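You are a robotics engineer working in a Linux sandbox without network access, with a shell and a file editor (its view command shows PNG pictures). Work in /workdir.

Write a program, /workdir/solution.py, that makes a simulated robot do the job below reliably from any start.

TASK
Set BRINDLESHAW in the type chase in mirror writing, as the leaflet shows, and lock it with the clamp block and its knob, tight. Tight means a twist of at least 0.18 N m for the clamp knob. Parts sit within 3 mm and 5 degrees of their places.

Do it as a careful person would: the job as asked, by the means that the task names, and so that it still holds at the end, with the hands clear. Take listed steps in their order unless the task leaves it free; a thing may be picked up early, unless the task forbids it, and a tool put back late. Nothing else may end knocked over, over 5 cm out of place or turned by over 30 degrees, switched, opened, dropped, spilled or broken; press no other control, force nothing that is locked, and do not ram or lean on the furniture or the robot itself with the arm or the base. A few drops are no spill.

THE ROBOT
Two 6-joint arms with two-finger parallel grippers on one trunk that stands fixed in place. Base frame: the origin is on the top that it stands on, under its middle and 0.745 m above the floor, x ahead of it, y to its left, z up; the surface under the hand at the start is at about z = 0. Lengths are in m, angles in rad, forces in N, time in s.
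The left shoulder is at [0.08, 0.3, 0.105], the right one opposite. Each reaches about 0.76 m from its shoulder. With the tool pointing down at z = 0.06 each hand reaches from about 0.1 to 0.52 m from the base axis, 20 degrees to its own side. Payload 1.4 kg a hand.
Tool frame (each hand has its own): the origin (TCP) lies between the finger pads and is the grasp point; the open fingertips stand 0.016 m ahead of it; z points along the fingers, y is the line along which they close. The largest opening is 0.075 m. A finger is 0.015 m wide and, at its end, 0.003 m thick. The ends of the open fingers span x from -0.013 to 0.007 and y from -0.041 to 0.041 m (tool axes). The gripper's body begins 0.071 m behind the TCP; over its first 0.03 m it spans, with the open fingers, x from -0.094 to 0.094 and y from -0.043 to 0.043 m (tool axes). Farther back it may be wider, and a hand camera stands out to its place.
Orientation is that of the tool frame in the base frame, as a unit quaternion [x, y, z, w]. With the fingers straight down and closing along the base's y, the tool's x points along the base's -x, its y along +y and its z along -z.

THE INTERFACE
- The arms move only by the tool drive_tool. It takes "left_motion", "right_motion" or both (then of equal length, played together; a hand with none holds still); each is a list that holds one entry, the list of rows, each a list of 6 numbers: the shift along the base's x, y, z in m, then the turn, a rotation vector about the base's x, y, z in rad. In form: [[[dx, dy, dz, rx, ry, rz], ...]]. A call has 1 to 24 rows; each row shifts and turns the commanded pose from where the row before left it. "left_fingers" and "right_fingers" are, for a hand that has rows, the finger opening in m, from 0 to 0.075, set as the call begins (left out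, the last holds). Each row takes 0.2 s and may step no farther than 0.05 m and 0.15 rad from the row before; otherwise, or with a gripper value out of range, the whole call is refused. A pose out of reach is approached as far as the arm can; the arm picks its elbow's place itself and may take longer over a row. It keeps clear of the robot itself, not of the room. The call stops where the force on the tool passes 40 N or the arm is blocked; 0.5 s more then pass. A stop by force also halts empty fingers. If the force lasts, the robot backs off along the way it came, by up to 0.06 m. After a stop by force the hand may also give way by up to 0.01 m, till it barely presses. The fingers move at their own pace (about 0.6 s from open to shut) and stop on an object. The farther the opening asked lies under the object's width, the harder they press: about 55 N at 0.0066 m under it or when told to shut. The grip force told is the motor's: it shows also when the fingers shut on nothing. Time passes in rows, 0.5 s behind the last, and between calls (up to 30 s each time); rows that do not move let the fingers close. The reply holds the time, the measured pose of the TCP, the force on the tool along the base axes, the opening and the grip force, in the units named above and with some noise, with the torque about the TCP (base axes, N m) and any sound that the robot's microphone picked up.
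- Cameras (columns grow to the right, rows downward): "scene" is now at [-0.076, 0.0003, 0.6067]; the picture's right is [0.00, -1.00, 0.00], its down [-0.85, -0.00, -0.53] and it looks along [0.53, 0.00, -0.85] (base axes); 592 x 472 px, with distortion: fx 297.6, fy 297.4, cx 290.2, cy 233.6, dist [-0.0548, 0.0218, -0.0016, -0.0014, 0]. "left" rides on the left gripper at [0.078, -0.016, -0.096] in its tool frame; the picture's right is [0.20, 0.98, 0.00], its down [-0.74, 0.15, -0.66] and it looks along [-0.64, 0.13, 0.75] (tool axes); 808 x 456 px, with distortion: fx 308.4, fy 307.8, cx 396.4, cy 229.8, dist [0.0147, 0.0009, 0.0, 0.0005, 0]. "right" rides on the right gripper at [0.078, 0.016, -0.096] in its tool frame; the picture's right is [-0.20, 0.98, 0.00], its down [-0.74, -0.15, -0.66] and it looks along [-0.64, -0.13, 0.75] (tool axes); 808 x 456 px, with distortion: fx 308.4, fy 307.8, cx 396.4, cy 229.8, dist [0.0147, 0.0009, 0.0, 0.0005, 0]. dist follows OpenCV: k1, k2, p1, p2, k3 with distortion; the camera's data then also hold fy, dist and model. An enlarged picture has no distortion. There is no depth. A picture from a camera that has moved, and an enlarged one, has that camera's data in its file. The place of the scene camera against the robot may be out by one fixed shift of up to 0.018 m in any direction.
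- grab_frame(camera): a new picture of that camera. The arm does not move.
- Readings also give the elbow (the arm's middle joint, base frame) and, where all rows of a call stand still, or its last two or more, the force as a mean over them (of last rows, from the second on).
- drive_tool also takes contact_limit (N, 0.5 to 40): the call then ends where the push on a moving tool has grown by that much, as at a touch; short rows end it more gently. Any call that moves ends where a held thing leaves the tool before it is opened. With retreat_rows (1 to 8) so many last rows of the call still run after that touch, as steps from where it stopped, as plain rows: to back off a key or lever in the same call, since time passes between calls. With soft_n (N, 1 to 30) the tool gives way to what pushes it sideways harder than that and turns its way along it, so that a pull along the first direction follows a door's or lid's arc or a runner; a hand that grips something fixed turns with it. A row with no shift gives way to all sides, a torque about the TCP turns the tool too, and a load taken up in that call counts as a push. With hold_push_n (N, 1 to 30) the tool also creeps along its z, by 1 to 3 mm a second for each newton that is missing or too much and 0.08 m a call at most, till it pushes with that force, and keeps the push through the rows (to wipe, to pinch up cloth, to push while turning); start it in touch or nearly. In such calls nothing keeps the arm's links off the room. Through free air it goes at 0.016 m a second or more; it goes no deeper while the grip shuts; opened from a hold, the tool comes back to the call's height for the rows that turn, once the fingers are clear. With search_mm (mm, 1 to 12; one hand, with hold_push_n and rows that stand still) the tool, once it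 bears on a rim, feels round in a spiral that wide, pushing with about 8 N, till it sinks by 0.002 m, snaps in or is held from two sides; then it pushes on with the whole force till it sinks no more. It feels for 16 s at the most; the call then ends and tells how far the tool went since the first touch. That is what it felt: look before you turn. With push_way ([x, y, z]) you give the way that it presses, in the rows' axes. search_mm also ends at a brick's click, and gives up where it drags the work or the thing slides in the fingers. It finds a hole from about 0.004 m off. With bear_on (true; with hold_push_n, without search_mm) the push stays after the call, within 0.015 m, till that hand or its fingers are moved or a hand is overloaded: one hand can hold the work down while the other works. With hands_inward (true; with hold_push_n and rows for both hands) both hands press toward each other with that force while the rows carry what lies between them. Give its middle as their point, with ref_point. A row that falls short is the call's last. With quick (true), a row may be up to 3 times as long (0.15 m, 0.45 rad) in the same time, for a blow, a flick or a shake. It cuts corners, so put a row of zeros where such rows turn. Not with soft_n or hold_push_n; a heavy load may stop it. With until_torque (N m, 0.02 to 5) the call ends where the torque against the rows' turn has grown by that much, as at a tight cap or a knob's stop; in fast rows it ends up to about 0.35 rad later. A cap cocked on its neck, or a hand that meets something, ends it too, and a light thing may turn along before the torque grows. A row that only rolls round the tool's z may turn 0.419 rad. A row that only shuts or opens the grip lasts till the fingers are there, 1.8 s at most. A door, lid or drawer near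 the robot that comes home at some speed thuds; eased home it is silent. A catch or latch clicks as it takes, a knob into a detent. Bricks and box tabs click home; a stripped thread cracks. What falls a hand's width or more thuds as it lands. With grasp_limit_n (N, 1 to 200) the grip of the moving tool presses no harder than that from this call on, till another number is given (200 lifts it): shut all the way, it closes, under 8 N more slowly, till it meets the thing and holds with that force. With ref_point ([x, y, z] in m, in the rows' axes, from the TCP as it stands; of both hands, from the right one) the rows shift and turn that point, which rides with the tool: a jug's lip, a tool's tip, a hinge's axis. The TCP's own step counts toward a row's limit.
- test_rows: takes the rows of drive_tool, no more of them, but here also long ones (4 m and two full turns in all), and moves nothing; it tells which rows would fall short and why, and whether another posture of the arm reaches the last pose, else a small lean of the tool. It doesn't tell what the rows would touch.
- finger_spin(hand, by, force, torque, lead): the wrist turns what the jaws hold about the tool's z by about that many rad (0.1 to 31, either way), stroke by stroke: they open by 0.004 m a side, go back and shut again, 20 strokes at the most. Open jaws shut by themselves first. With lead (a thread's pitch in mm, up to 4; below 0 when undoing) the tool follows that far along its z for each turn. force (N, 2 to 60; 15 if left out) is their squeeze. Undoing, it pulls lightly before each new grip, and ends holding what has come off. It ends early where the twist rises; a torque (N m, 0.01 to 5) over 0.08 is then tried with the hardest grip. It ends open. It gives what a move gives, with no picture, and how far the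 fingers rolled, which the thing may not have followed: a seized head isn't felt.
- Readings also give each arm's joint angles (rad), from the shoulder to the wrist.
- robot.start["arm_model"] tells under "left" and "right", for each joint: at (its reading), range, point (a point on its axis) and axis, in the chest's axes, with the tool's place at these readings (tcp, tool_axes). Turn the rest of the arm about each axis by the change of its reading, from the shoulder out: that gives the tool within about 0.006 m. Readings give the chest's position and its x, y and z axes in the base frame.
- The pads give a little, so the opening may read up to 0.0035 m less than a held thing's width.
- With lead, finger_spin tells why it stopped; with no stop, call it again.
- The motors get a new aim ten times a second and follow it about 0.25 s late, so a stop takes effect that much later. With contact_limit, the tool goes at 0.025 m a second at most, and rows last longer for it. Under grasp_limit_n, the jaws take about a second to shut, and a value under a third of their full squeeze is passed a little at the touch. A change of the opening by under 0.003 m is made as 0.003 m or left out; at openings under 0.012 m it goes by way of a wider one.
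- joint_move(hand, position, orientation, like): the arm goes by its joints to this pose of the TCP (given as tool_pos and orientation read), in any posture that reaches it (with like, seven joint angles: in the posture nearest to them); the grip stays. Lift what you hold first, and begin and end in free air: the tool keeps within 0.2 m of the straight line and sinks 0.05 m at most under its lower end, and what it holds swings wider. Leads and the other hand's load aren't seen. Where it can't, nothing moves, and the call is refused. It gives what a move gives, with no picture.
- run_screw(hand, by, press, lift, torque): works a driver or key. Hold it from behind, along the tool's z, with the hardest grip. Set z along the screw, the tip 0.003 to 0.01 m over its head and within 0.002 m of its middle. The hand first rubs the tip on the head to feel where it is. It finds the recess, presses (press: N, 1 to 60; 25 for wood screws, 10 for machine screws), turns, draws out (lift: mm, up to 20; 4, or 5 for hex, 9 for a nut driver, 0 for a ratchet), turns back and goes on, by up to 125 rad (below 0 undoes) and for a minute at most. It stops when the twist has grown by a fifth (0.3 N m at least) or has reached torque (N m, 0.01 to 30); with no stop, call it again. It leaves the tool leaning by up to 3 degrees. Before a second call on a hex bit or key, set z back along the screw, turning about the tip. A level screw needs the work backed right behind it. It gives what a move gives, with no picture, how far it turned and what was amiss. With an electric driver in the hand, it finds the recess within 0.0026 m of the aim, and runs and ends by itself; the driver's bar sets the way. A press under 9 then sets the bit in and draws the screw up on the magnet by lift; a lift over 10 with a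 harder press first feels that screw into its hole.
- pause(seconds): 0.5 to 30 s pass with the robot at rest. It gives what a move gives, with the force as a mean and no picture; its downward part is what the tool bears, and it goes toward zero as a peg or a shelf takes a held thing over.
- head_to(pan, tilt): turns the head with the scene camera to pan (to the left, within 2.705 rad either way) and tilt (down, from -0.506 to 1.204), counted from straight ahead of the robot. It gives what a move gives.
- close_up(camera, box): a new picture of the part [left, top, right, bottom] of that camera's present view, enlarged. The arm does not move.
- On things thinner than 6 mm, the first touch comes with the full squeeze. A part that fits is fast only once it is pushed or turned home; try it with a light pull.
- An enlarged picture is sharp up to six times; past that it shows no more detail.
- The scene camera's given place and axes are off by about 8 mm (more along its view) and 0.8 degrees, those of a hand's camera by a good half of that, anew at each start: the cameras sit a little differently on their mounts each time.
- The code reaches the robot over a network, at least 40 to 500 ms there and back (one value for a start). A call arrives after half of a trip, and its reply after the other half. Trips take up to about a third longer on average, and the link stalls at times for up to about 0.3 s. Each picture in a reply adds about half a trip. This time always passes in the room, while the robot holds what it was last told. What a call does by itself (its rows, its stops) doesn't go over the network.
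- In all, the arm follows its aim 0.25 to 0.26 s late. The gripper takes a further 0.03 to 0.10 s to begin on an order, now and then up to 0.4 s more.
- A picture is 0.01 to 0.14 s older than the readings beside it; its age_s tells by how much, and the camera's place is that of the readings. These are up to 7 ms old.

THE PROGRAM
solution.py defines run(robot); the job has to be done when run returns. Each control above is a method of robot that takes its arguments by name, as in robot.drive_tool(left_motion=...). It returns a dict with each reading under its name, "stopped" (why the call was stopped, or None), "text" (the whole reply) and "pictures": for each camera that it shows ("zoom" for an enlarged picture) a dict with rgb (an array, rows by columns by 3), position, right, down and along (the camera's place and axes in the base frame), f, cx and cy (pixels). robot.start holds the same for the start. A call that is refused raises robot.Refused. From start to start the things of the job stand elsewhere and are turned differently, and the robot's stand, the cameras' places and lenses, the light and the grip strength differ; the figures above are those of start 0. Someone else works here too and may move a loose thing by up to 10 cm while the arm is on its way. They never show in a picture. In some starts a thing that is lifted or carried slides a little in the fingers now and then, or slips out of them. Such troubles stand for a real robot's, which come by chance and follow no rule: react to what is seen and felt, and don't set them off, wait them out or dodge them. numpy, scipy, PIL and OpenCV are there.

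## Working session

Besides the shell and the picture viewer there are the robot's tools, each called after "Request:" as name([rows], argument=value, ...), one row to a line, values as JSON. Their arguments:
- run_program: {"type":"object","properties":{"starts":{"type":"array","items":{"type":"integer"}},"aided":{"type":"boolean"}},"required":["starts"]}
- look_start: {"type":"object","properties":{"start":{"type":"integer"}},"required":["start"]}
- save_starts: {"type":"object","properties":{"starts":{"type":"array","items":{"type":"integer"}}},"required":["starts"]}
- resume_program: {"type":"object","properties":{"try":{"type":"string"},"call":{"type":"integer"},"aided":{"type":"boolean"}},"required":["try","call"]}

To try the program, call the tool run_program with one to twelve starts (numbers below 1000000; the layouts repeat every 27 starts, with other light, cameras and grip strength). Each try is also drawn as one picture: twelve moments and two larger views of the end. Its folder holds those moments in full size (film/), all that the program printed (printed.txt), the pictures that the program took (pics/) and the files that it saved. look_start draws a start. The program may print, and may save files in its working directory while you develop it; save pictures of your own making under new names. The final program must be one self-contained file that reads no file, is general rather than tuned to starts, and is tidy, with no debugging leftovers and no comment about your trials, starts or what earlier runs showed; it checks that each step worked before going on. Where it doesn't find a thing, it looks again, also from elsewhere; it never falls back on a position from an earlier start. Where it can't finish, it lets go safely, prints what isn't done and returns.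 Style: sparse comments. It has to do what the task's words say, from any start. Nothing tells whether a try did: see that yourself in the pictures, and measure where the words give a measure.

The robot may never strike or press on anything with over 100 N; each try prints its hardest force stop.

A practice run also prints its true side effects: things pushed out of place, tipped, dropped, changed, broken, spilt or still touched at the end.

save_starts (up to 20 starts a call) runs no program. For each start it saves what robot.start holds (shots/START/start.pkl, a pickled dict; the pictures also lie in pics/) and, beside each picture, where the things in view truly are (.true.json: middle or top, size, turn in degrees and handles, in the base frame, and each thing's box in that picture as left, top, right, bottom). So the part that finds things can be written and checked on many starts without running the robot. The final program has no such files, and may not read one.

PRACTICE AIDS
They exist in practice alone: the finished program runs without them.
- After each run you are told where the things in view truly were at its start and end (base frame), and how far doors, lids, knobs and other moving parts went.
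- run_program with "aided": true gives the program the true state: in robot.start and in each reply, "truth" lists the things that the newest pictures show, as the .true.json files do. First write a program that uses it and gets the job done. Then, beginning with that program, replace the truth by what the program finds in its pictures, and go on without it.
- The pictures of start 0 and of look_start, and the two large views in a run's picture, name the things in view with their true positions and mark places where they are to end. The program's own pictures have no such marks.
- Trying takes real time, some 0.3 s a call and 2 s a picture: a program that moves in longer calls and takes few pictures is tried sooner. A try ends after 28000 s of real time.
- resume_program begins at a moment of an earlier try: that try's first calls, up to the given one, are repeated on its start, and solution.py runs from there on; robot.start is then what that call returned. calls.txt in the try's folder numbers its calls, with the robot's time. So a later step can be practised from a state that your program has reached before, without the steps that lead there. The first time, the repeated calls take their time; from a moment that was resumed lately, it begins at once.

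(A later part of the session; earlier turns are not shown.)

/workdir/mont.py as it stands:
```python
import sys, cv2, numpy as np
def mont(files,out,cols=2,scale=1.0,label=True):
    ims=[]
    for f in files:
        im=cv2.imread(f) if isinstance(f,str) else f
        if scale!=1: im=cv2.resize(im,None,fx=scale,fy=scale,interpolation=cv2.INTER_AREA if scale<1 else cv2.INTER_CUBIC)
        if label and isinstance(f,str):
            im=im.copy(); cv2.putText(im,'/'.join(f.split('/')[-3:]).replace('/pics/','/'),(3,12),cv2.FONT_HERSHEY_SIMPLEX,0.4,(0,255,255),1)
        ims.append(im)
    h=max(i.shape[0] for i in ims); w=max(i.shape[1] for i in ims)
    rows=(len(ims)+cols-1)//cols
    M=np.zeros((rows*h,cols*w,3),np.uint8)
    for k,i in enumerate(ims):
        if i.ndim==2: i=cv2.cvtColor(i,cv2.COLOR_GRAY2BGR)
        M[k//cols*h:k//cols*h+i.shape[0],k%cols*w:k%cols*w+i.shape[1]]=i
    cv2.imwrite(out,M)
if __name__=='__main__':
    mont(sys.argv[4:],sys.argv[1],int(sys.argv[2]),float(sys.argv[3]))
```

Request:
run_program(starts=[0])

```text
start 0: the program crashed; ended at 67 s after 56 calls; force stops 0; side effects: none; picture: runs/003_start0/film.png
truly, at the start (base frame, m): type chase middle [0.193, 0.12, 0.02], turned -75.0 degrees; letter b type middle [0.209, -0.255, 0.016], turned -101.0 degrees; letter r type middle [0.389, 0.195, 0.016], turned -91.0 degrees; letter i type middle [0.336, 0.271, 0.016], turned -91.0 degrees; letter n type middle [0.219, -0.206, 0.016], turned -101.0 degrees; letter d type middle [0.272, -0.217, 0.016], turned -101.0 degrees; letter l type middle [0.262, -0.266, 0.016], turned -101.0 degrees; letter e type middle [0.391, 0.345, 0.016], turned -91.0 degrees; letter s type middle [0.282, -0.168, 0.016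], turned -101.0 degrees; letter h type middle [0.39, 0.245, 0.016], turned -91.0 degrees; letter a type middle [0.337, 0.321, 0.016], turned -91.0 degrees; letter w type middle [0.336, 0.221, 0.016], turned -91.0 degrees; clamp block middle [0.419, -0.031, 0.011], turned 20.0 degrees; clamp knob middle [0.241, -0.074, 0.009], turned 82.0 degrees; letter t type middle [0.391, 0.295, 0.016], turned -91.0 degrees; left type tray middle [0.363, 0.27, 0.006], turned -91.0 degrees
truly, at the end (base frame, m): type chase middle [0.193, 0.12, 0.02], turned -75.0 degrees; letter b type middle [0.209, -0.255, 0.016], turned -101.0 degrees; letter r type middle [0.389, 0.195, 0.016], turned -91.0 degrees; letter i type middle [0.336, 0.271, 0.016], turned -91.0 degrees; letter n type middle [0.219, -0.206, 0.016], turned -101.0 degrees; letter d type middle [0.272, -0.217, 0.016], turned -101.0 degrees; letter l type middle [0.262, -0.266, 0.016], turned -101.0 degrees; letter e type middle [0.391, 0.345, 0.016], turned -91.0 degrees; letter s type middle [0.282, -0.168, 0.016], turned -101.0 degrees; letter h type middle [0.39, 0.245, 0.016], turned -91.0 degrees; letter a type middle [0.337, 0.321, 0.016], turned -91.0 degrees; letter w type middle [0.336, 0.221, 0.016], turned -91.0 degrees; clamp block middle [0.419, -0.031, 0.011], turned 20.0 degrees; clamp knob middle [0.241, -0.074, 0.009], turned 82.0 degrees; left type tray middle [0.363, 0.27, 0.006], turned -91.0 degrees; letter t type middle [0.391, 0.295, 0.016], turned -91.0 degrees
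12 1.56  0.346] None [] 17.1
ax2 -1 t 54.5 [0.2981 0.1963 0.1196] [ 0.     1.    -0.003 -0.008] [1.5, -1.2, 1.5] [0.347 0.119 0.    1.724 1.311 1.56  0.347] None [] 17.4
ax2 -1 t 55.6 [0.298  0.196  0.1195] [ 0.     1.    -0.003 -0.008] [0.0, 0.7, -0.6] [0.347 0.119 0.    1.724 1.311 1.56  0.347] None [] 17.7
ax2 -1 t 56.8 [0.2981 0.1959 0.1194] [ 0.     1.    -0.003 -0.008] [0.2, 0.6, -0.3] [0.347 0.119 0.    1.724 1.311 1.56  0.347] None [] 18.0
ax2 -1 t 57.9 [0.2985 0.1962 0.1193] [-0.001  1.    -0.003 -0.007] [0.5, -0.3, 0.9] [0.346 0.119 0.    1.724 1.309 1.56  0.347] None [] 18.2
ax2 -1 t 59.0 [0.2985 0.1965 0.1188] [-0.001  1.    -0.003 -0.007] [1.8, -0.2, 1.6] [0.346 0.119 0.    1.726 1.306 1.56  0.347] None [] 18.8
ax2 -1 t 60.2 [0.2988 0.1961 0.1174] [ 0.     1.    -0.003 -0.006] [1.4, 0.4, 1.1] [0.347 0.119 0.    1.731 1.3   1.56  0.347] None [] 19.0
ax2 -1 t 61.3 [0.2987 0.1961 0.1174] [ 0.     1.    -0.003 -0.006] [0.7, 1.1, 1.2] [0.347 0.119 0.    1.731 1.3   1.56  0.347] None [] 19.3
pause t 64.2 [0.2986 0.1961 0.1173] [ 0.     1.    -0.003 -0.006] [0.7, -0.7, 1.8] [0.347 0.119 0.    1.731 1.3   1.56  0.347] None [] 19.9
{'stopped': None, 'text': 'left hand would fall short: row 1 (row 1: joint 4 at its end (1 is at the shoulder); short by 0.155 m and 0.0 rad; no clear posture reaches the last pose from here; it does with the tool turned by [0.0, -0.524, 0.0] rad about the base axes)', 'left hand would fall short': 'row 1 (row 1: joint 4 at its end (1 is at the shoulder); short by 0.155 m and 0.0 rad; no clear posture reaches the last pose from here; it does with the tool turned by [0.0, -0.524, 0.0] rad about the base axes)', 'pictures': {}}
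head t 66.4 [0.2985 0.1961 0.1173] [ 0.     1.    -0.003 -0.006] [0.3, -0.5, 1.2] [0.347 0.119 0.    1.731 1.3   1.56  0.347] None [] 20.6
Traceback (most recent call last):
  File "solution.py", line 20, in run
    r=robot.grab_frame(camera='left'); show('grab',r)
                                       ~~~~^^^^^^^^^^
  File "solution.py", line 6, in show
    print(tag,'t',r['t'],np.array(r['left_tool_pos']),np.array(r['left_orientation']),r['left_force'],np.array(r['left_joint angles']),r['stopped'],list(r.get('pictures',{})),round(time.time()-t0,1))
                  ~^^^^^
KeyError: 't'
```

```bash
cd /workdir; cut -c1-170 runs/003_start0/printed.txt | head -75; ls runs/003_start0/pics
```

```text
start t 0.0 [0.3985 0.2956 0.1145] [-0.001  1.    -0.003 -0.006] [-0.5, 0.1, 0.9] [0.009 0.443 0.    1.325 1.386 1.564 0.01 ] None ['scene', 'right', 'left'] 0.0
m t 1.9 [0.2987 0.195  0.1131] [ 0.001  1.    -0.001 -0.012] [0.5, 0.4, -0.8] [0.351 0.133 0.    1.735 1.295 1.56  0.349] None [] 0.5
t: 1.9
left_tool_pos: [0.2987, 0.195, 0.1131]
left_orientation: [0.001, 1.0, -0.001, -0.012]
left_force: [0.5, 0.4, -0.8]
left_ft_torque: [0.01, 0.01, -0.08]
left_gripper_width: 0.075
left_grip_force: 0.0
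left_joint angles: [0.351, 0.133, 0.0, 1.735, 1.295, 1.56, 0.349]
left_elbow: [0.1119, 0.281, 0.3671]
right_tool_pos: [0.3976, -0.2951, 0.1191]
right_orientation: [0.001, 1.0, 0.005, -0.015]
right_force: [1.1, 0.1, 0.7]
right_ft_torque: [0.01, 0.02, 0.0]
right_gripper_width: 0.075
right_grip_force: 0.1
right_joint angles: [0.009, 0.459, 0.0, 1.288, 1.424, 1.56, 0.01]
right_elbow: [0.1971, -0.2991, 0.342]
left joints allow a turn about the tool's z of: [2.618, -1.745]
chest position: [0.0, -0.0, 0.105]
chest axes: [[1.0, 0.0, 0.0], [0.0, 1.0, 0.0], [0.0, 0.0, 1.0]]
head pan, tilt: [0.003, 1.012]
zero t 3.2 [0.2987 0.1951 0.1131] [ 0.001  1.    -0.002 -0.012] [2.0, 0.3, 1.3] [0.351 0.133 0.    1.737 1.295 1.56  0.349] None [] 0.8
zero t 4.5 [0.2987 0.1951 0.1131] [ 0.001  1.    -0.002 -0.012] [1.3, 0.0, 0.1] [0.351 0.133 0.    1.737 1.295 1.56  0.349] None [] 1.1
zero t 5.8 [0.2987 0.1951 0.1131] [ 0.001  1.    -0.002 -0.012] [2.4, -0.7, 0.1] [0.351 0.133 0.    1.737 1.295 1.56  0.349] None [] 1.5
ax0 1 t 6.9 [0.2987 0.1954 0.1131] [ 0.001  1.    -0.001 -0.012] [0.0, -0.3, -0.6] [0.349 0.133 0.    1.737 1.295 1.56  0.347] None [] 2.0
ax0 1 t 8.1 [0.2988 0.1955 0.113 ] [ 0.     1.    -0.001 -0.012] [0.4, -0.1, 0.6] [0.349 0.133 0.    1.737 1.295 1.56  0.347] None [] 2.3
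ax0 1 t 9.2 [0.2988 0.1955 0.113 ] [ 0.     1.    -0.002 -0.012] [0.5, -0.2, 0.9] [0.349 0.133 0.    1.737 1.295 1.56  0.347] None [] 2.6
ax0 1 t 10.3 [0.2991 0.1958 0.1129] [-0.001  1.    -0.002 -0.012] [-1.5, 0.5, -1.1] [0.347 0.133 0.    1.737 1.295 1.56  0.347] None [] 2.8
ax0 1 t 11.5 [0.2992 0.1959 0.1129] [-0.001  1.    -0.002 -0.012] [-1.2, 0.3, -1.1] [0.346 0.133 0.    1.737 1.295 1.56  0.347] None [] 3.1
ax0 1 t 12.6 [0.3006 0.1956 0.1145] [-0.001  1.    -0.003 -0.009] [-1.5, 0.7, -1.2] [0.346 0.133 0.    1.73  1.295 1.56  0.347] None [] 3.8
ax0 1 t 13.9 [0.3009 0.1958 0.1145] [-0.002  1.    -0.003 -0.009] [-3.3, 0.3, -0.3] [0.344 0.133 0.    1.73  1.295 1.56  0.347] None [] 4.1
ax0 1 t 15.1 [0.3023 0.1958 0.1144] [-0.002  1.    -0.003 -0.009] [-2.3, 0.8, -0.2] [0.342 0.136 0.    1.724 1.295 1.56  0.347] None [] 4.4
ax0 -1 t 16.2 [0.3022 0.1958 0.1146] [-0.002  1.    -0.003 -0.009] [-1.5, -0.5, -1.0] [0.342 0.136 0.    1.724 1.295 1.56  0.347] None [] 4.7
ax0 -1 t 17.3 [0.3023 0.1953 0.1146] [-0.002  1.    -0.003 -0.008] [-0.2, 0.0, -1.8] [0.344 0.136 0.    1.724 1.295 1.56  0.347] None [] 5.0
ax0 -1 t 18.5 [0.3024 0.1955 0.1146] [-0.002  1.    -0.003 -0.008] [-0.7, -0.2, 0.2] [0.344 0.136 0.    1.724 1.295 1.56  0.347] None [] 5.5
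ax0 -1 t 19.8 [0.3023 0.1957 0.1147] [-0.002  1.    -0.003 -0.008] [2.5, -1.8, 2.0] [0.342 0.136 0.    1.724 1.295 1.56  0.347] None [] 5.8
ax0 -1 t 20.9 [0.3019 0.1953 0.1147] [-0.001  1.    -0.003 -0.008] [1.6, -0.3, 1.3] [0.346 0.136 0.    1.724 1.295 1.56  0.347] None [] 6.1
ax0 -1 t 22.1 [0.3015 0.1957 0.1143] [-0.002  1.    -0.003 -0.009] [2.5, -0.2, 0.6] [0.344 0.136 0.    1.726 1.295 1.56  0.347] None [] 6.4
ax0 -1 t 23.3 [0.3008 0.1953 0.1143] [-0.001  1.    -0.003 -0.01 ] [3.0, -0.9, 0.9] [0.346 0.134 0.    1.73  1.295 1.56  0.347] None [] 6.7
ax0 -1 t 24.4 [0.2994 0.1952 0.1141] [ 0.     1.    -0.003 -0.01 ] [3.7, -1.0, 1.2] [0.347 0.129 0.    1.733 1.295 1.56  0.347] None [] 7.2
ax1 1 t 25.5 [0.2982 0.1964 0.1132] [-0.001  1.    -0.002 -0.011] [2.8, -0.3, 0.3] [0.346 0.127 0.    1.74  1.293 1.56  0.347] None [] 7.5
ax1 1 t 26.6 [0.2982 0.1969 0.1132] [-0.002  1.    -0.002 -0.011] [2.2, -0.7, 0.1] [0.344 0.127 0.    1.74  1.295 1.56  0.347] None [] 7.8
ax1 1 t 27.8 [0.2985 0.1975 0.1136] [-0.002  1.    -0.002 -0.011] [2.6, -1.1, 1.6] [0.342 0.126 0.    1.742 1.293 1.56  0.346] None [] 8.1
ax1 1 t 29.0 [0.2984 0.1982 0.1137] [-0.003  1.    -0.002 -0.011] [1.0, -1.8, 0.7] [0.339 0.126 0.    1.742 1.295 1.56  0.344] None [] 8.3
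ax1 1 t 30.1 [0.2986 0.1987 0.1136] [-0.003  1.    -0.002 -0.011] [1.8, -1.6, 0.6] [0.337 0.126 0.    1.742 1.293 1.56  0.342] None [] 8.9
ax1 1 t 31.2 [0.2988 0.2002 0.1134] [-0.003  1.    -0.002 -0.011] [2.8, -2.1, 0.7] [0.333 0.124 0.    1.744 1.293 1.56  0.339] None [] 9.2
ax1 1 t 32.5 [0.2989 0.2007 0.1134] [-0.003  1.    -0.002 -0.011] [1.7, -1.7, 0.7] [0.332 0.124 0.    1.744 1.293 1.56  0.337] None [] 9.5
ax1 1 t 33.7 [0.2982 0.2019 0.1135] [-0.003  1.    -0.002 -0.011] [4.0, -2.1, 1.7] [0.328 0.12  0.    1.747 1.293 1.56  0.333] None [] 10.0
ax1 -1 t 34.8 [0.2979 0.2021 0.1134] [-0.003  1.    -0.002 -0.011] [1.5, -1.2, 0.5] [0.328 0.119 0.    1.749 1.293 1.56  0.333] None [] 10.3
ax1 -1 t 35.9 [0.2977 0.2017 0.1134] [-0.002  1.    -0.002 -0.011] [2.7, -1.4, 1.2] [0.33  0.119 0.    1.749 1.293 1.56  0.333] None [] 10.7
ax1 -1 t 37.2 [0.2975 0.201  0.1134] [-0.001  1.    -0.002 -0.011] [0.1, -0.6, -0.2] [0.332 0.119 0.    1.749 1.293 1.56  0.335] None [] 11.0
ax1 -1 t 38.3 [0.2975 0.2008 0.1134] [-0.001  1.    -0.002 -0.011] [1.6, 0.0, 0.7] [0.333 0.119 0.    1.749 1.293 1.56  0.335] None [] 11.3
ax1 -1 t 39.5 [0.2973 0.2004 0.1134] [-0.001  1.    -0.002 -0.011] [1.0, -0.3, 0.4] [0.333 0.119 0.    1.749 1.293 1.56  0.335] None [] 11.6
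ax1 -1 t 40.6 [0.2973 0.1997 0.1135] [ 0.     1.    -0.002 -0.011] [2.3, 1.0, 0.0] [0.337 0.119 0.    1.749 1.293 1.56  0.337] None [] 11.9
ax1 -1 t 41.7 [0.2969 0.1989 0.1134] [ 0.     1.    -0.002 -0.011] [1.5, -0.2, 0.2] [0.34  0.119 0.    1.749 1.293 1.56  0.339] None [] 12.4
ax1 -1 t 42.9 [0.2965 0.1976 0.1135] [ 0.     1.    -0.002 -0.011] [0.3, 0.0, 0.4] [0.344 0.119 0.    1.749 1.293 1.56  0.344] None [] 12.7
ax2 1 t 44.1 [0.2965 0.1976 0.1135] [ 0.     1.    -0.002 -0.011] [0.8, 0.8, 0.8] [0.344 0.119 0.    1.749 1.293 1.56  0.344] None [] 13.0
ax2 1 t 45.3 [0.2963 0.1977 0.1137] [ 0.     1.    -0.002 -0.011] [-0.2, 0.9, -1.1] [0.344 0.119 0.    1.749 1.295 1.56  0.344] None [] 13.2
ax2 1 t 46.4 [0.2972 0.1973 0.1146] [ 0.     1.    -0.002 -0.01 ] [-0.4, 0.9, -1.3] [0.344 0.119 0.    1.744 1.295 1.56  0.344] None [] 13.5
ax2 1 t 47.6 [0.2974 0.197  0.1155] [ 0.     1.    -0.003 -0.009] [-1.0, -0.3, -1.4] [0.346 0.119 0.    1.74  1.299 1.56  0.346] None [] 14.0
ax2 1 t 48.7 [0.2983 0.1965 0.1168] [ 0.     1.    -0.003 -0.008] [-0.9, 0.4, -1.2] [0.346 0.12  0.    1.735 1.3   1.56  0.346] None [] 15.7
ax2 1 t 49.8 [0.2977 0.1967 0.1176] [ 0.     1.    -0.003 -0.009] [-1.6, 0.8, -0.9] [0.346 0.119 0.    1.731 1.306 1.56  0.346] None [] 16.0
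ax2 1 t 50.9 [0.2981 0.1968 0.1189] [ 0.     1.    -0.003 -0.008] [-1.1, 0.0, -1.7] [0.346 0.12  0.    1.726 1.309 1.56  0.346] None [] 16.2
ax2 1 t 52.2 [0.2977 0.1968 0.1196] [ 0.     1.    -0.003 -0.009] [-1.4, 0.8, -1.0] [0.346 0.119 0.    1.724 1.312 1.56  0.346] None [] 16.6
ax2 -1 t 53.3 [0.2979 0.1968 0.1195] [ 0.     1.    -0.003 -0.009] [-0.1, 0.3, -0.5] [0.346 0.119 0.    1.724 1.312 1.56  0.346] None [] 17.1
ax2 -1 t 54.5 [0.2981 0.1963 0.1196] [ 0.     1.    -0.003 -0.008] [1.5, -1.2, 1.5] [0.347 0.119 0.    1.724 1.311 1.56  0.347] None [] 17.4
ax2 -1 t 55.6 [0.298  0.196  0.1195] [ 0.     1.    -0.003 -0.008] [0.0, 0.7, -0.6] [0.347 0.119 0.    1.724 1.311 1.56  0.347] None [] 17.7
ax2 -1 t 56.8 [0.2981 0.1959 0.1194] [ 0.     1.    -0.003 -0.008] [0.2, 0.6, -0.3] [0.347 0.119 0.    1.724 1.311 1.56  0.347] None [] 18.0
ax2 -1 t 57.9 [0.2985 0.1962 0.1193] [-0.001  1.    -0.003 -0.007] [0.5, -0.3, 0.9] [0.346 0.119 0.    1.724 1.309 1.56  0.347] None [] 18.2
ax2 -1 t 59.0 [0.2985 0.1965 0.1188] [-0.001  1.    -0.003 -0.007] [1.8, -0.2, 1.6] [0.346 0.119 0.    1.726 1.306 1.56  0.347] None [] 18.8
ax2 -1 t 60.2 [0.2988 0.1961 0.1174] [ 0.     1.    -0.003 -0.006] [1.4, 0.4, 1.1] [0.347 0.119 0.    1.731 1.3   1.56  0.347] None [] 19.0
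ax2 -1 t 61.3 [0.2987 0.1961 0.1174] [ 0.     1.    -0.003 -0.006] [0.7, 1.1, 1.2] [0.347 0.119 0.    1.731 1.3   1.56  0.347] None [] 19.3
pause t 64.2 [0.2986 0.1961 0.1173] [ 0.     1.    -0.003 -0.006] [0.7, -0.7, 1.8] [0.347 0.119 0.    1.731 1.3   1.56  0.347] None [] 19.9
000_left.json
000_left.png
000_right.json
000_right.png
000_scene.json
000_scene.png
067_left.json
067_left.png
```

```bash
mkdir -p /workdir/src && cd /workdir && cat > src/kin.py <<'EOF'
import math
import numpy as np
import cv2
from scipy.spatial.transform import Rotation

SIDE = {"left": 1.0, "right": -1.0}
SHOULDER_R, SHOULDER_Z = 0.02, 0.105
UPPER, FORE, FORE_BEND, WRIST = 0.264, 0.25224, 0.2402, 0.0739
TCP_X, TCP_Z = 0.0441, 0.1663
Q_LOW = np.array([-2.583, -1.535, 0.26, -1.535, 0.035, -2.059])
Q_HIGH = np.array([3.019, 2.059, 3.054, 1.535, 3.106, 2.059])


def rot(v):
    return cv2.Rodrigues(np.asarray(v, float))[0]


def rotvec(m):
    return Rotation.from_matrix(m[:3, :3]).as_rotvec()


def pose(p=(0, 0, 0), r=(0, 0, 0)):
    t = np.eye(4)
    t[:3, :3] = r if np.ndim(r) == 2 else rot(r)
    t[:3, 3] = p
    return t


def inv(t):
    return pose(-t[:3, :3].T @ t[:3, 3], t[:3, :3].T)


def apply(t, p):
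    return np.asarray(p, float) @ t[:3, :3].T + t[:3, 3]


def chain(hand, q):
    s = SIDE[hand]
    base = pose((0.06, 0.3 * s, SHOULDER_Z), (0, 0, -s * q[0]))
    upper = base @ pose((SHOULDER_R, 0, 0), (0, q[1], 0))
    fore = upper @ pose((0, 0, UPPER), (0, q[2], 0))
    wrist = fore @ pose((-FORE * math.sin(FORE_BEND), 0, FORE * math.cos(FORE_BEND)), (0, q[3], 0))
    swing = wrist @ pose((0, 0, WRIST), (-s * (q[4] - math.pi / 2), 0, 0))
    roll = swing @ pose(r=(0, 0, -s * q[5]))
    return base, upper, fore, wrist, swing, roll, roll @ pose((TCP_X, 0, TCP_Z))


def forward(hand, q):
    return chain(hand, q)[-1]


def inverse(hand, t):
    s = SIDE[hand]
    w = apply(t, (-TCP_X, 0, -TCP_Z)) - (0.06, 0.3 * s, SHOULDER_Z)
    heading = math.atan2(w[1], w[0])
    m = rot((0, 0, -heading)) @ t[:3, :3]
    pitch = math.atan2(m[0, 2], m[2, 2]) % (2 * math.pi)
    swing = -math.asin(np.clip(m[1, 2], -1, 1))
    roll = math.atan2(m[1, 0], m[1, 1])
    r = math.hypot(w[0], w[1]) - SHOULDER_R - WRIST * math.sin(pitch)
    z = w[2] - WRIST * math.cos(pitch)
    c = (r * r + z * z - UPPER ** 2 - FORE ** 2) / (2 * UPPER * FORE)
    if abs(c) >= 1:
        return None
    bend = math.acos(c)
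    lift = math.atan2(r, z) - math.atan2(FORE * math.sin(bend), UPPER + FORE * c)
    elbow = bend + FORE_BEND
    return np.array([-s * heading, lift, elbow, pitch - lift - elbow, math.pi / 2 - s * swing, -s * roll])
EOF
python3 - <<'EOF'
import sys,pickle; sys.path.insert(0,'src')
from kin import *
np.set_printoptions(precision=4,suppress=True,linewidth=150)
for s in [0,3,14]:
    S=pickle.load(open(f'shots/{s}/start.pkl','rb'))
    for h in SIDE:
        q=np.delete(S['arm_model'][h]['at'],2); T=forward(h,q)
        print(T[:3,3]-S[h+'_tool_pos'], rotvec(T[:3,:3]@Rotation.from_quat(S[h+'_orientation']).as_matrix().T), inverse(h,T)-q)
rng=np.random.default_rng(0)
for h in SIDE:
  for k in range(3):
    q=np.array([0.3,0.4,1.4,1.2,1.57,0])+rng.normal(size=6)*0.3
    print(inverse(h,forward(h,q))-q)
EOF
```

```text
[-0.0001 -0.0001  0.0002] [-0.001  -0.0004  0.0003] [-0.  0. -0. -0.  0. -0.]
[ 0.      0.0001 -0.0001] [ 0.     -0.0001 -0.0004] [-0. -0.  0. -0.  0. -0.]
[-0.      0.0001  0.0001] [-0.0014  0.0006  0.    ] [ 0. -0.  0. -0.  0.  0.]
[-0.0003 -0.      0.0002] [-0.0014  0.0005  0.0005] [ 0. -0.  0. -0.  0.  0.]
[-0.0002  0.     -0.    ] [-0.0002 -0.0001 -0.0006] [-0. -0.  0. -0.  0. -0.]
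[-0.0002  0.     -0.    ] [-0.0003  0.0001 -0.0004] [ 0. -0.  0. -0.  0.  0.]
[ 0. -0.  0. -0.  0.  0.]
[-0. -0.  0. -0.  0. -0.]
[-0.  0.  0.  0.  0. -0.]
[ 0. -0.  0. -0.  0. -0.]
[ 0. -0.  0.  0.  0.  0.]
[ 0. -0.  0.  0.  0.  0.]
```

```bash
cd /workdir && df -h . | tail -1; cat > src/devlog.py <<'EOF'


import pickle as _pickle, time as _time
np.set_printoptions(precision=4, suppress=True, linewidth=170)


class _Logged:
    """Development only: records every call and reply."""
    def __init__(self, robot):
        self._r = robot
        self.start = robot.start
        self.Refused = robot.Refused
        self._f = open("log.pkl", "wb")
        self.n = 0
        self.truth = {}
        self._put("start", {}, robot.start)

    def _put(self, name, args, r):
        for t in r.get("truth") or []:
            self.truth[t["name"]] = t
        lite = {k: v for k, v in r.items() if k != "pictures"}
        lite["pictures"] = {c: {k: v for k, v in p.items() if k != "rgb"} for c, p in (r.get("pictures") or {}).items()}
        _pickle.dump((self.n, name, args, lite), self._f)
        self._f.flush()

    def note(self, tag, **kw):
        _pickle.dump((self.n, "note", dict(tag=tag, **kw), {}), self._f)
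        self._f.flush()

    def __getattr__(self, name):
        fn = getattr(self._r, name)
        def call(**kw):
            r = fn(**kw)
            self.n += 1
            self._put(name, kw, r)
            return r
        return call


_run = run


def run(robot):
    t0 = _time.time()
    lg = _Logged(robot)
    globals()["LOG"] = lg
    try:
        _run(lg)
    finally:
        print("real seconds", round(_time.time() - t0), "cpu", round(_time.process_time()), "calls", lg.n)
EOF
cat > src/exparm.py <<'EOF'


def down(x, y, z, yaw=0.0, lean=0.0):
    return pose((x, y, z), rot((0, 0, yaw)) @ rot((0, math.pi, 0)) @ rot((0, lean, 0)))


class Arm:
    def __init__(self, robot, hand):
        self.robot, self.hand = robot, hand
        self.read(robot.start)
        self.cmd = self.T.copy()

    def read(self, r):
        h = self.hand
        self.r = r
        self.T = pose(r[h + "_tool_pos"], Rotation.from_quat(r[h + "_orientation"]).as_matrix())
        self.q = np.delete(r[h + "_joint angles"], 2)
        self.width = r[h + "_gripper_width"]

    def send(self, poses, fingers=None, **kw):
        for i in range(0, len(poses), 24):
            rows = []
            for t in poses[i:i + 24]:
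                rows.append([float(v) for v in np.r_[t[:3, 3] - self.cmd[:3, 3], rotvec(t[:3, :3] @ self.cmd[:3, :3].T)]])
                self.cmd = t
            args = {self.hand + "_motion": [rows]}
            if fingers is not None:
                args[self.hand + "_fingers"] = fingers
            r = self.robot.drive_tool(**args, **kw)
            self.read(r)
            if r["stopped"]:
                print("STOPPED", r["stopped"])
                self.cmd = self.T.copy()
                break
        return r

    def line(self, t, step=0.025, **kw):
        d = t[:3, 3] - self.cmd[:3, 3]
        v = rotvec(t[:3, :3] @ self.cmd[:3, :3].T)
        n = int(max(np.linalg.norm(d) / step, np.linalg.norm(v) / 0.12)) + 1
        return self.send([pose(self.cmd[:3, 3] + d * k / n, rot(v * k / n) @ self.cmd[:3, :3]) for k in range(1, n + 1)], **kw)

    def joint(self, t, **kw):
        a, b = inverse(self.hand, self.cmd), inverse(self.hand, t)
        n = int(np.abs(b - a).sum() / 0.12) + 1
        while True:
            ps = [forward(self.hand, a + (b - a) * k / n) for k in range(n + 1)]
            if max(np.linalg.norm(u[:3, 3] - v[:3, 3]) for u, v in zip(ps, ps[1:])) < 0.04:
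                break
            n += 1
        return self.send(ps[1:], **kw)

    def grip(self, w, n=4, **kw):
        return self.send([self.cmd] * n, fingers=w, **kw)

    def frame(self):
        return self.robot.grab_frame(camera=self.hand)["pictures"][self.hand]

    def zoom(self, box):
        return self.robot.close_up(camera=self.hand, box=[int(b) for b in box])["pictures"]["zoom"]
EOF
cat > devutil.py <<'EOF'
import pickle,glob,os,re,sys,cv2,numpy as np
sys.path.insert(0,'/workdir/src')
np.set_printoptions(precision=4, suppress=True, linewidth=170)
def rundir(d):
    if isinstance(d,int): return glob.glob(f'/workdir/runs/{d:03d}_*')[0]
    return d
class Pic(dict):
    def __missing__(self,k):
        if k=='rgb': return cv2.imread(self['file'])[:,:,::-1].copy()
        raise KeyError(k)
def load(d):
    d=rundir(d); L=[]
    with open(d+'/log.pkl','rb') as f:
        while True:
            try: L.append(pickle.load(f))
            except Exception: break
    files=sorted(glob.glob(d+'/pics/*.png'),key=lambda p:int(os.path.basename(p).split('_')[0]))
    rest=[f for f in files if not os.path.basename(f).startswith('000_')]
    k=0
    for n,name,args,r in L:
        for c in list(r.get('pictures',{})):
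            r['pictures'][c]=Pic(r['pictures'][c])
            if name=='start': r['pictures'][c]['file']=f'{d}/pics/000_{c}.png'
            elif k<len(rest): r['pictures'][c]['file']=rest[k]; k+=1
    return L
def shots(d):
    """pictures with the latest readings"""
    out=[]; last=None; truth={}; note=None
    for n,name,args,r in load(d):
        if name=='note': note=args
        if 't' in r: last=r
        for t in r.get('truth') or []: truth[t['name']]=t
        for c,p in r.get('pictures',{}).items():
            p.update(n=n,cam=args.get('camera',c),kind=c,read=last,truth=dict(truth),args=args,note=note); out.append(p)
    return out
EOF
cat > src/e1.py <<'EOF'


def run(robot):
    L, R = Arm(robot, "left"), Arm(robot, "right")
    L.line(down(0.34, 0.27, 0.09))
    L.frame()
    for w in (0.075, 0.05, 0.03, 0.0):
        L.grip(w, 6); L.frame(); L.zoom((270, 130, 530, 280))
    L.grip(0.075)
    for t in [down(0.2, 0.12, 0.1, 0.26), down(0.19, 0.14, 0.07, -1.31), down(0.172, 0.2, 0.07, -1.31), down(0.21, 0.04, 0.07, -1.31)]:
        L.joint(t)
        print(inverse("left", L.T) - L.q, L.q)
        L.frame(); L.zoom((300, 60, 500, 173)); L.zoom((300, 160, 500, 273))
    L.joint(down(0.172, 0.2, 0.12, 0.5)); L.joint(down(0.18, 0.2, 0.06, 0.5, -0.3))
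    L.frame(); L.zoom((300, 100, 500, 213))
    L.joint(down(0.3, 0.3, 0.12, 0.))
    R.joint(down(0.241, -0.1, 0.08, 0.5)); print(inverse("right", R.T) - R.q, R.q)
    R.joint(down(0.241, -0.074, 0.04, 0.5)); R.frame(); R.zoom((330, 130, 470, 210))
    R.joint(down(0.241, -0.1, 0.08, 0.5));R.joint(down(0.41, -0.04, 0.08, 0.5, -0.2));R.joint(down(0.41, -0.04, 0.05, 0.5, -0.2)); R.frame(); R.zoom((300, 100, 500, 213))
    R.joint(down(0.3, -0.2, 0.08, 0.5));R.joint(down(0.219, -0.206, 0.06, 1.38)); R.frame(); R.zoom((330, 110, 470, 190))
    R.joint(down(0.219, -0.206, 0.06, -1.76)); R.frame(); R.zoom((330, 110, 470, 190))
EOF
cat src/kin.py src/exparm.py src/e1.py src/devlog.py > solution.py
```

```text
/dev/vda        252G  1.5G   80G   2% /
```

Request:
run_program(starts=[0], aided=true)

```text
start 0: the program ran to its end; ended at 95 s after 55 calls; force stops 0; side effects: none; picture: runs/004_start0/film.png
truly, at the start (base frame, m): type chase middle [0.193, 0.12, 0.02], turned -75.0 degrees; letter b type middle [0.209, -0.255, 0.016], turned -101.0 degrees; letter r type middle [0.389, 0.195, 0.016], turned -91.0 degrees; letter i type middle [0.336, 0.271, 0.016], turned -91.0 degrees; letter n type middle [0.219, -0.206, 0.016], turned -101.0 degrees; letter d type middle [0.272, -0.217, 0.016], turned -101.0 degrees; letter l type middle [0.262, -0.266, 0.016], turned -101.0 degrees; letter e type middle [0.391, 0.345, 0.016], turned -91.0 degrees; letter s type middle [0.282, -0.168, 0.016], turned -101.0 degrees; letter h type middle [0.39, 0.245, 0.016], turned -91.0 degrees; letter a type middle [0.337, 0.321, 0.016], turned -91.0 degrees; letter w type middle [0.336, 0.221, 0.016], turned -91.0 degrees; clamp block middle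 [0.419, -0.031, 0.011], turned 20.0 degrees; clamp knob middle [0.241, -0.074, 0.009], turned 82.0 degrees; letter t type middle [0.391, 0.295, 0.016], turned -91.0 degrees; left type tray middle [0.363, 0.27, 0.006], turned -91.0 degrees
truly, at the end (base frame, m): type chase middle [0.193, 0.12, 0.02], turned -75.0 degrees; letter b type middle [0.209, -0.255, 0.016], turned -101.0 degrees; letter r type middle [0.389, 0.195, 0.016], turned -91.0 degrees; letter i type middle [0.336, 0.271, 0.016], turned -91.0 degrees; letter n type middle [0.219, -0.206, 0.016], turned -101.0 degrees; letter d type middle [0.272, -0.217, 0.016], turned -101.0 degrees; letter l type middle [0.262, -0.266, 0.016], turned -101.0 degrees; letter e type middle [0.391, 0.345, 0.016], turned -91.0 degrees; letter s type middle [0.282, -0.168, 0.016], turned -101.0 degrees; letter h type middle [0.39, 0.245, 0.016], turned -91.0 degrees; letter a type middle [0.337, 0.321, 0.016], turned -91.0 degrees; letter w type middle [0.336, 0.221, 0.016], turned -91.0 degrees; clamp block middle [0.419, -0.031, 0.011], turned 20.0 degrees; clamp knob middle [0.241, -0.074, 0.009], turned 82.0 degrees; right type tray middle [0.24, -0.236, 0.006], turned -101.0 degrees; letter c type middle [0.252, -0.315, 0.016], turned -101.0 degrees
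[-0.0012  0.002  -0.0017  0.0013 -0.0006 -0.0016] [ 0.747 -0.075  2.     1.216  1.567  1.004]
[ 0.0012 -0.0007  0.      0.0003 -0.0002  0.002 ] [ 0.956 -0.073  2.108  1.1    1.569 -0.339]
[ 0.0001 -0.0001 -0.0005  0.0004 -0.0013  0.0001] [ 0.862 -0.298  2.297  1.138  1.569 -0.445]
[ 0.0002  0.0019 -0.0017  0.0003 -0.     -0.0009] [ 1.077  0.278  1.728  1.129  1.567 -0.236]
[ 0.0003  0.0003 -0.0003  0.0009  0.0007 -0.    ] [0.785 0.18  1.817 1.154 1.564 0.288]
real seconds 42 cpu 1 calls 55
```

```bash
cd /workdir && python3 - <<'EOF'
from devutil import *
from mont import mont
S=shots(4)
for i,p in enumerate(S): print(i,p['n'],p['cam'],p['kind'],os.path.basename(p['file']),p['f'],p['cx'],p['cy'],end=' | ')
mont([p['file'] for p in S[4:12]],'v/a.png',2)
mont([S[i]['file'] for i in (12,13,15,17,18,20,21,23)],'v/b.png',2)
mont([p['file'] for p in S[24:]],'v/c.png',2)
EOF
```

```text
0 0 scene scene 000_scene.png 297.6 290.2 233.6 | 1 0 right right 000_right.png 308.4 396.4 229.8 | 2 0 left left 000_left.png 308.4 396.4 229.8 | 3 2 left left 002_left.png 308.4 396.4 229.8 | 4 4 left left 004_left.png 308.4 396.4 229.8 | 5 5 left zoom 005_zoom.png 935.6 393.3 302.7 | 6 7 left left 008_left.png 308.4 396.4 229.8 | 7 8 left zoom 009_zoom.png 935.6 393.3 302.7 | 8 10 left left 012_left.png 308.4 396.4 229.8 | 9 11 left zoom 013_zoom.png 935.6 393.3 302.7 | 10 13 left left 015_left.png 308.4 396.4 229.8 | 11 14 left zoom 016_zoom.png 935.6 393.3 302.7 | 12 17 left left 020_left.png 308.4 396.4 229.8 | 13 18 left zoom 021_zoom.png 1247.3 389.6 684.8 | 14 19 left zoom 023_zoom.png 1241.0 389.7 281.0 | 15 21 left left 025_left.png 308.4 396.4 229.8 | 16 22 left zoom 027_zoom.png 1247.3 389.6 684.8 | 17 23 left zoom 028_zoom.png 1241.0 389.7 281.0 | 18 25 left left 030_left.png 308.4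 396.4 229.8 | 19 26 left zoom 031_zoom.png 1247.3 389.6 684.8 | 20 27 left zoom 032_zoom.png 1241.0 389.7 281.0 | 21 29 left left 035_left.png 308.4 396.4 229.8 | 22 30 left zoom 036_zoom.png 1247.3 389.6 684.8 | 23 31 left zoom 038_zoom.png 1241.0 389.7 281.0 | 24 35 left left 043_left.png 308.4 396.4 229.8 | 25 36 left zoom 045_zoom.png 1243.7 389.6 522.9 | 26 41 right right 052_right.png 308.4 396.4 229.8 | 27 42 right zoom 053_zoom.png 1755.6 383.5 568.1 | 28 46 right right 058_right.png 308.4 396.4 229.8 | 29 47 right zoom 059_zoom.png 1243.7 389.6 522.9 | 30 50 right right 063_right.png 308.4 396.4 229.8 | 31 51 right zoom 064_zoom.png 1755.6 383.8 682.0 | 32 54 right right 068_right.png 308.4 396.4 229.8 | 33 55 right zoom 069_zoom.png 1755.6 383.8 682.0 | 
```

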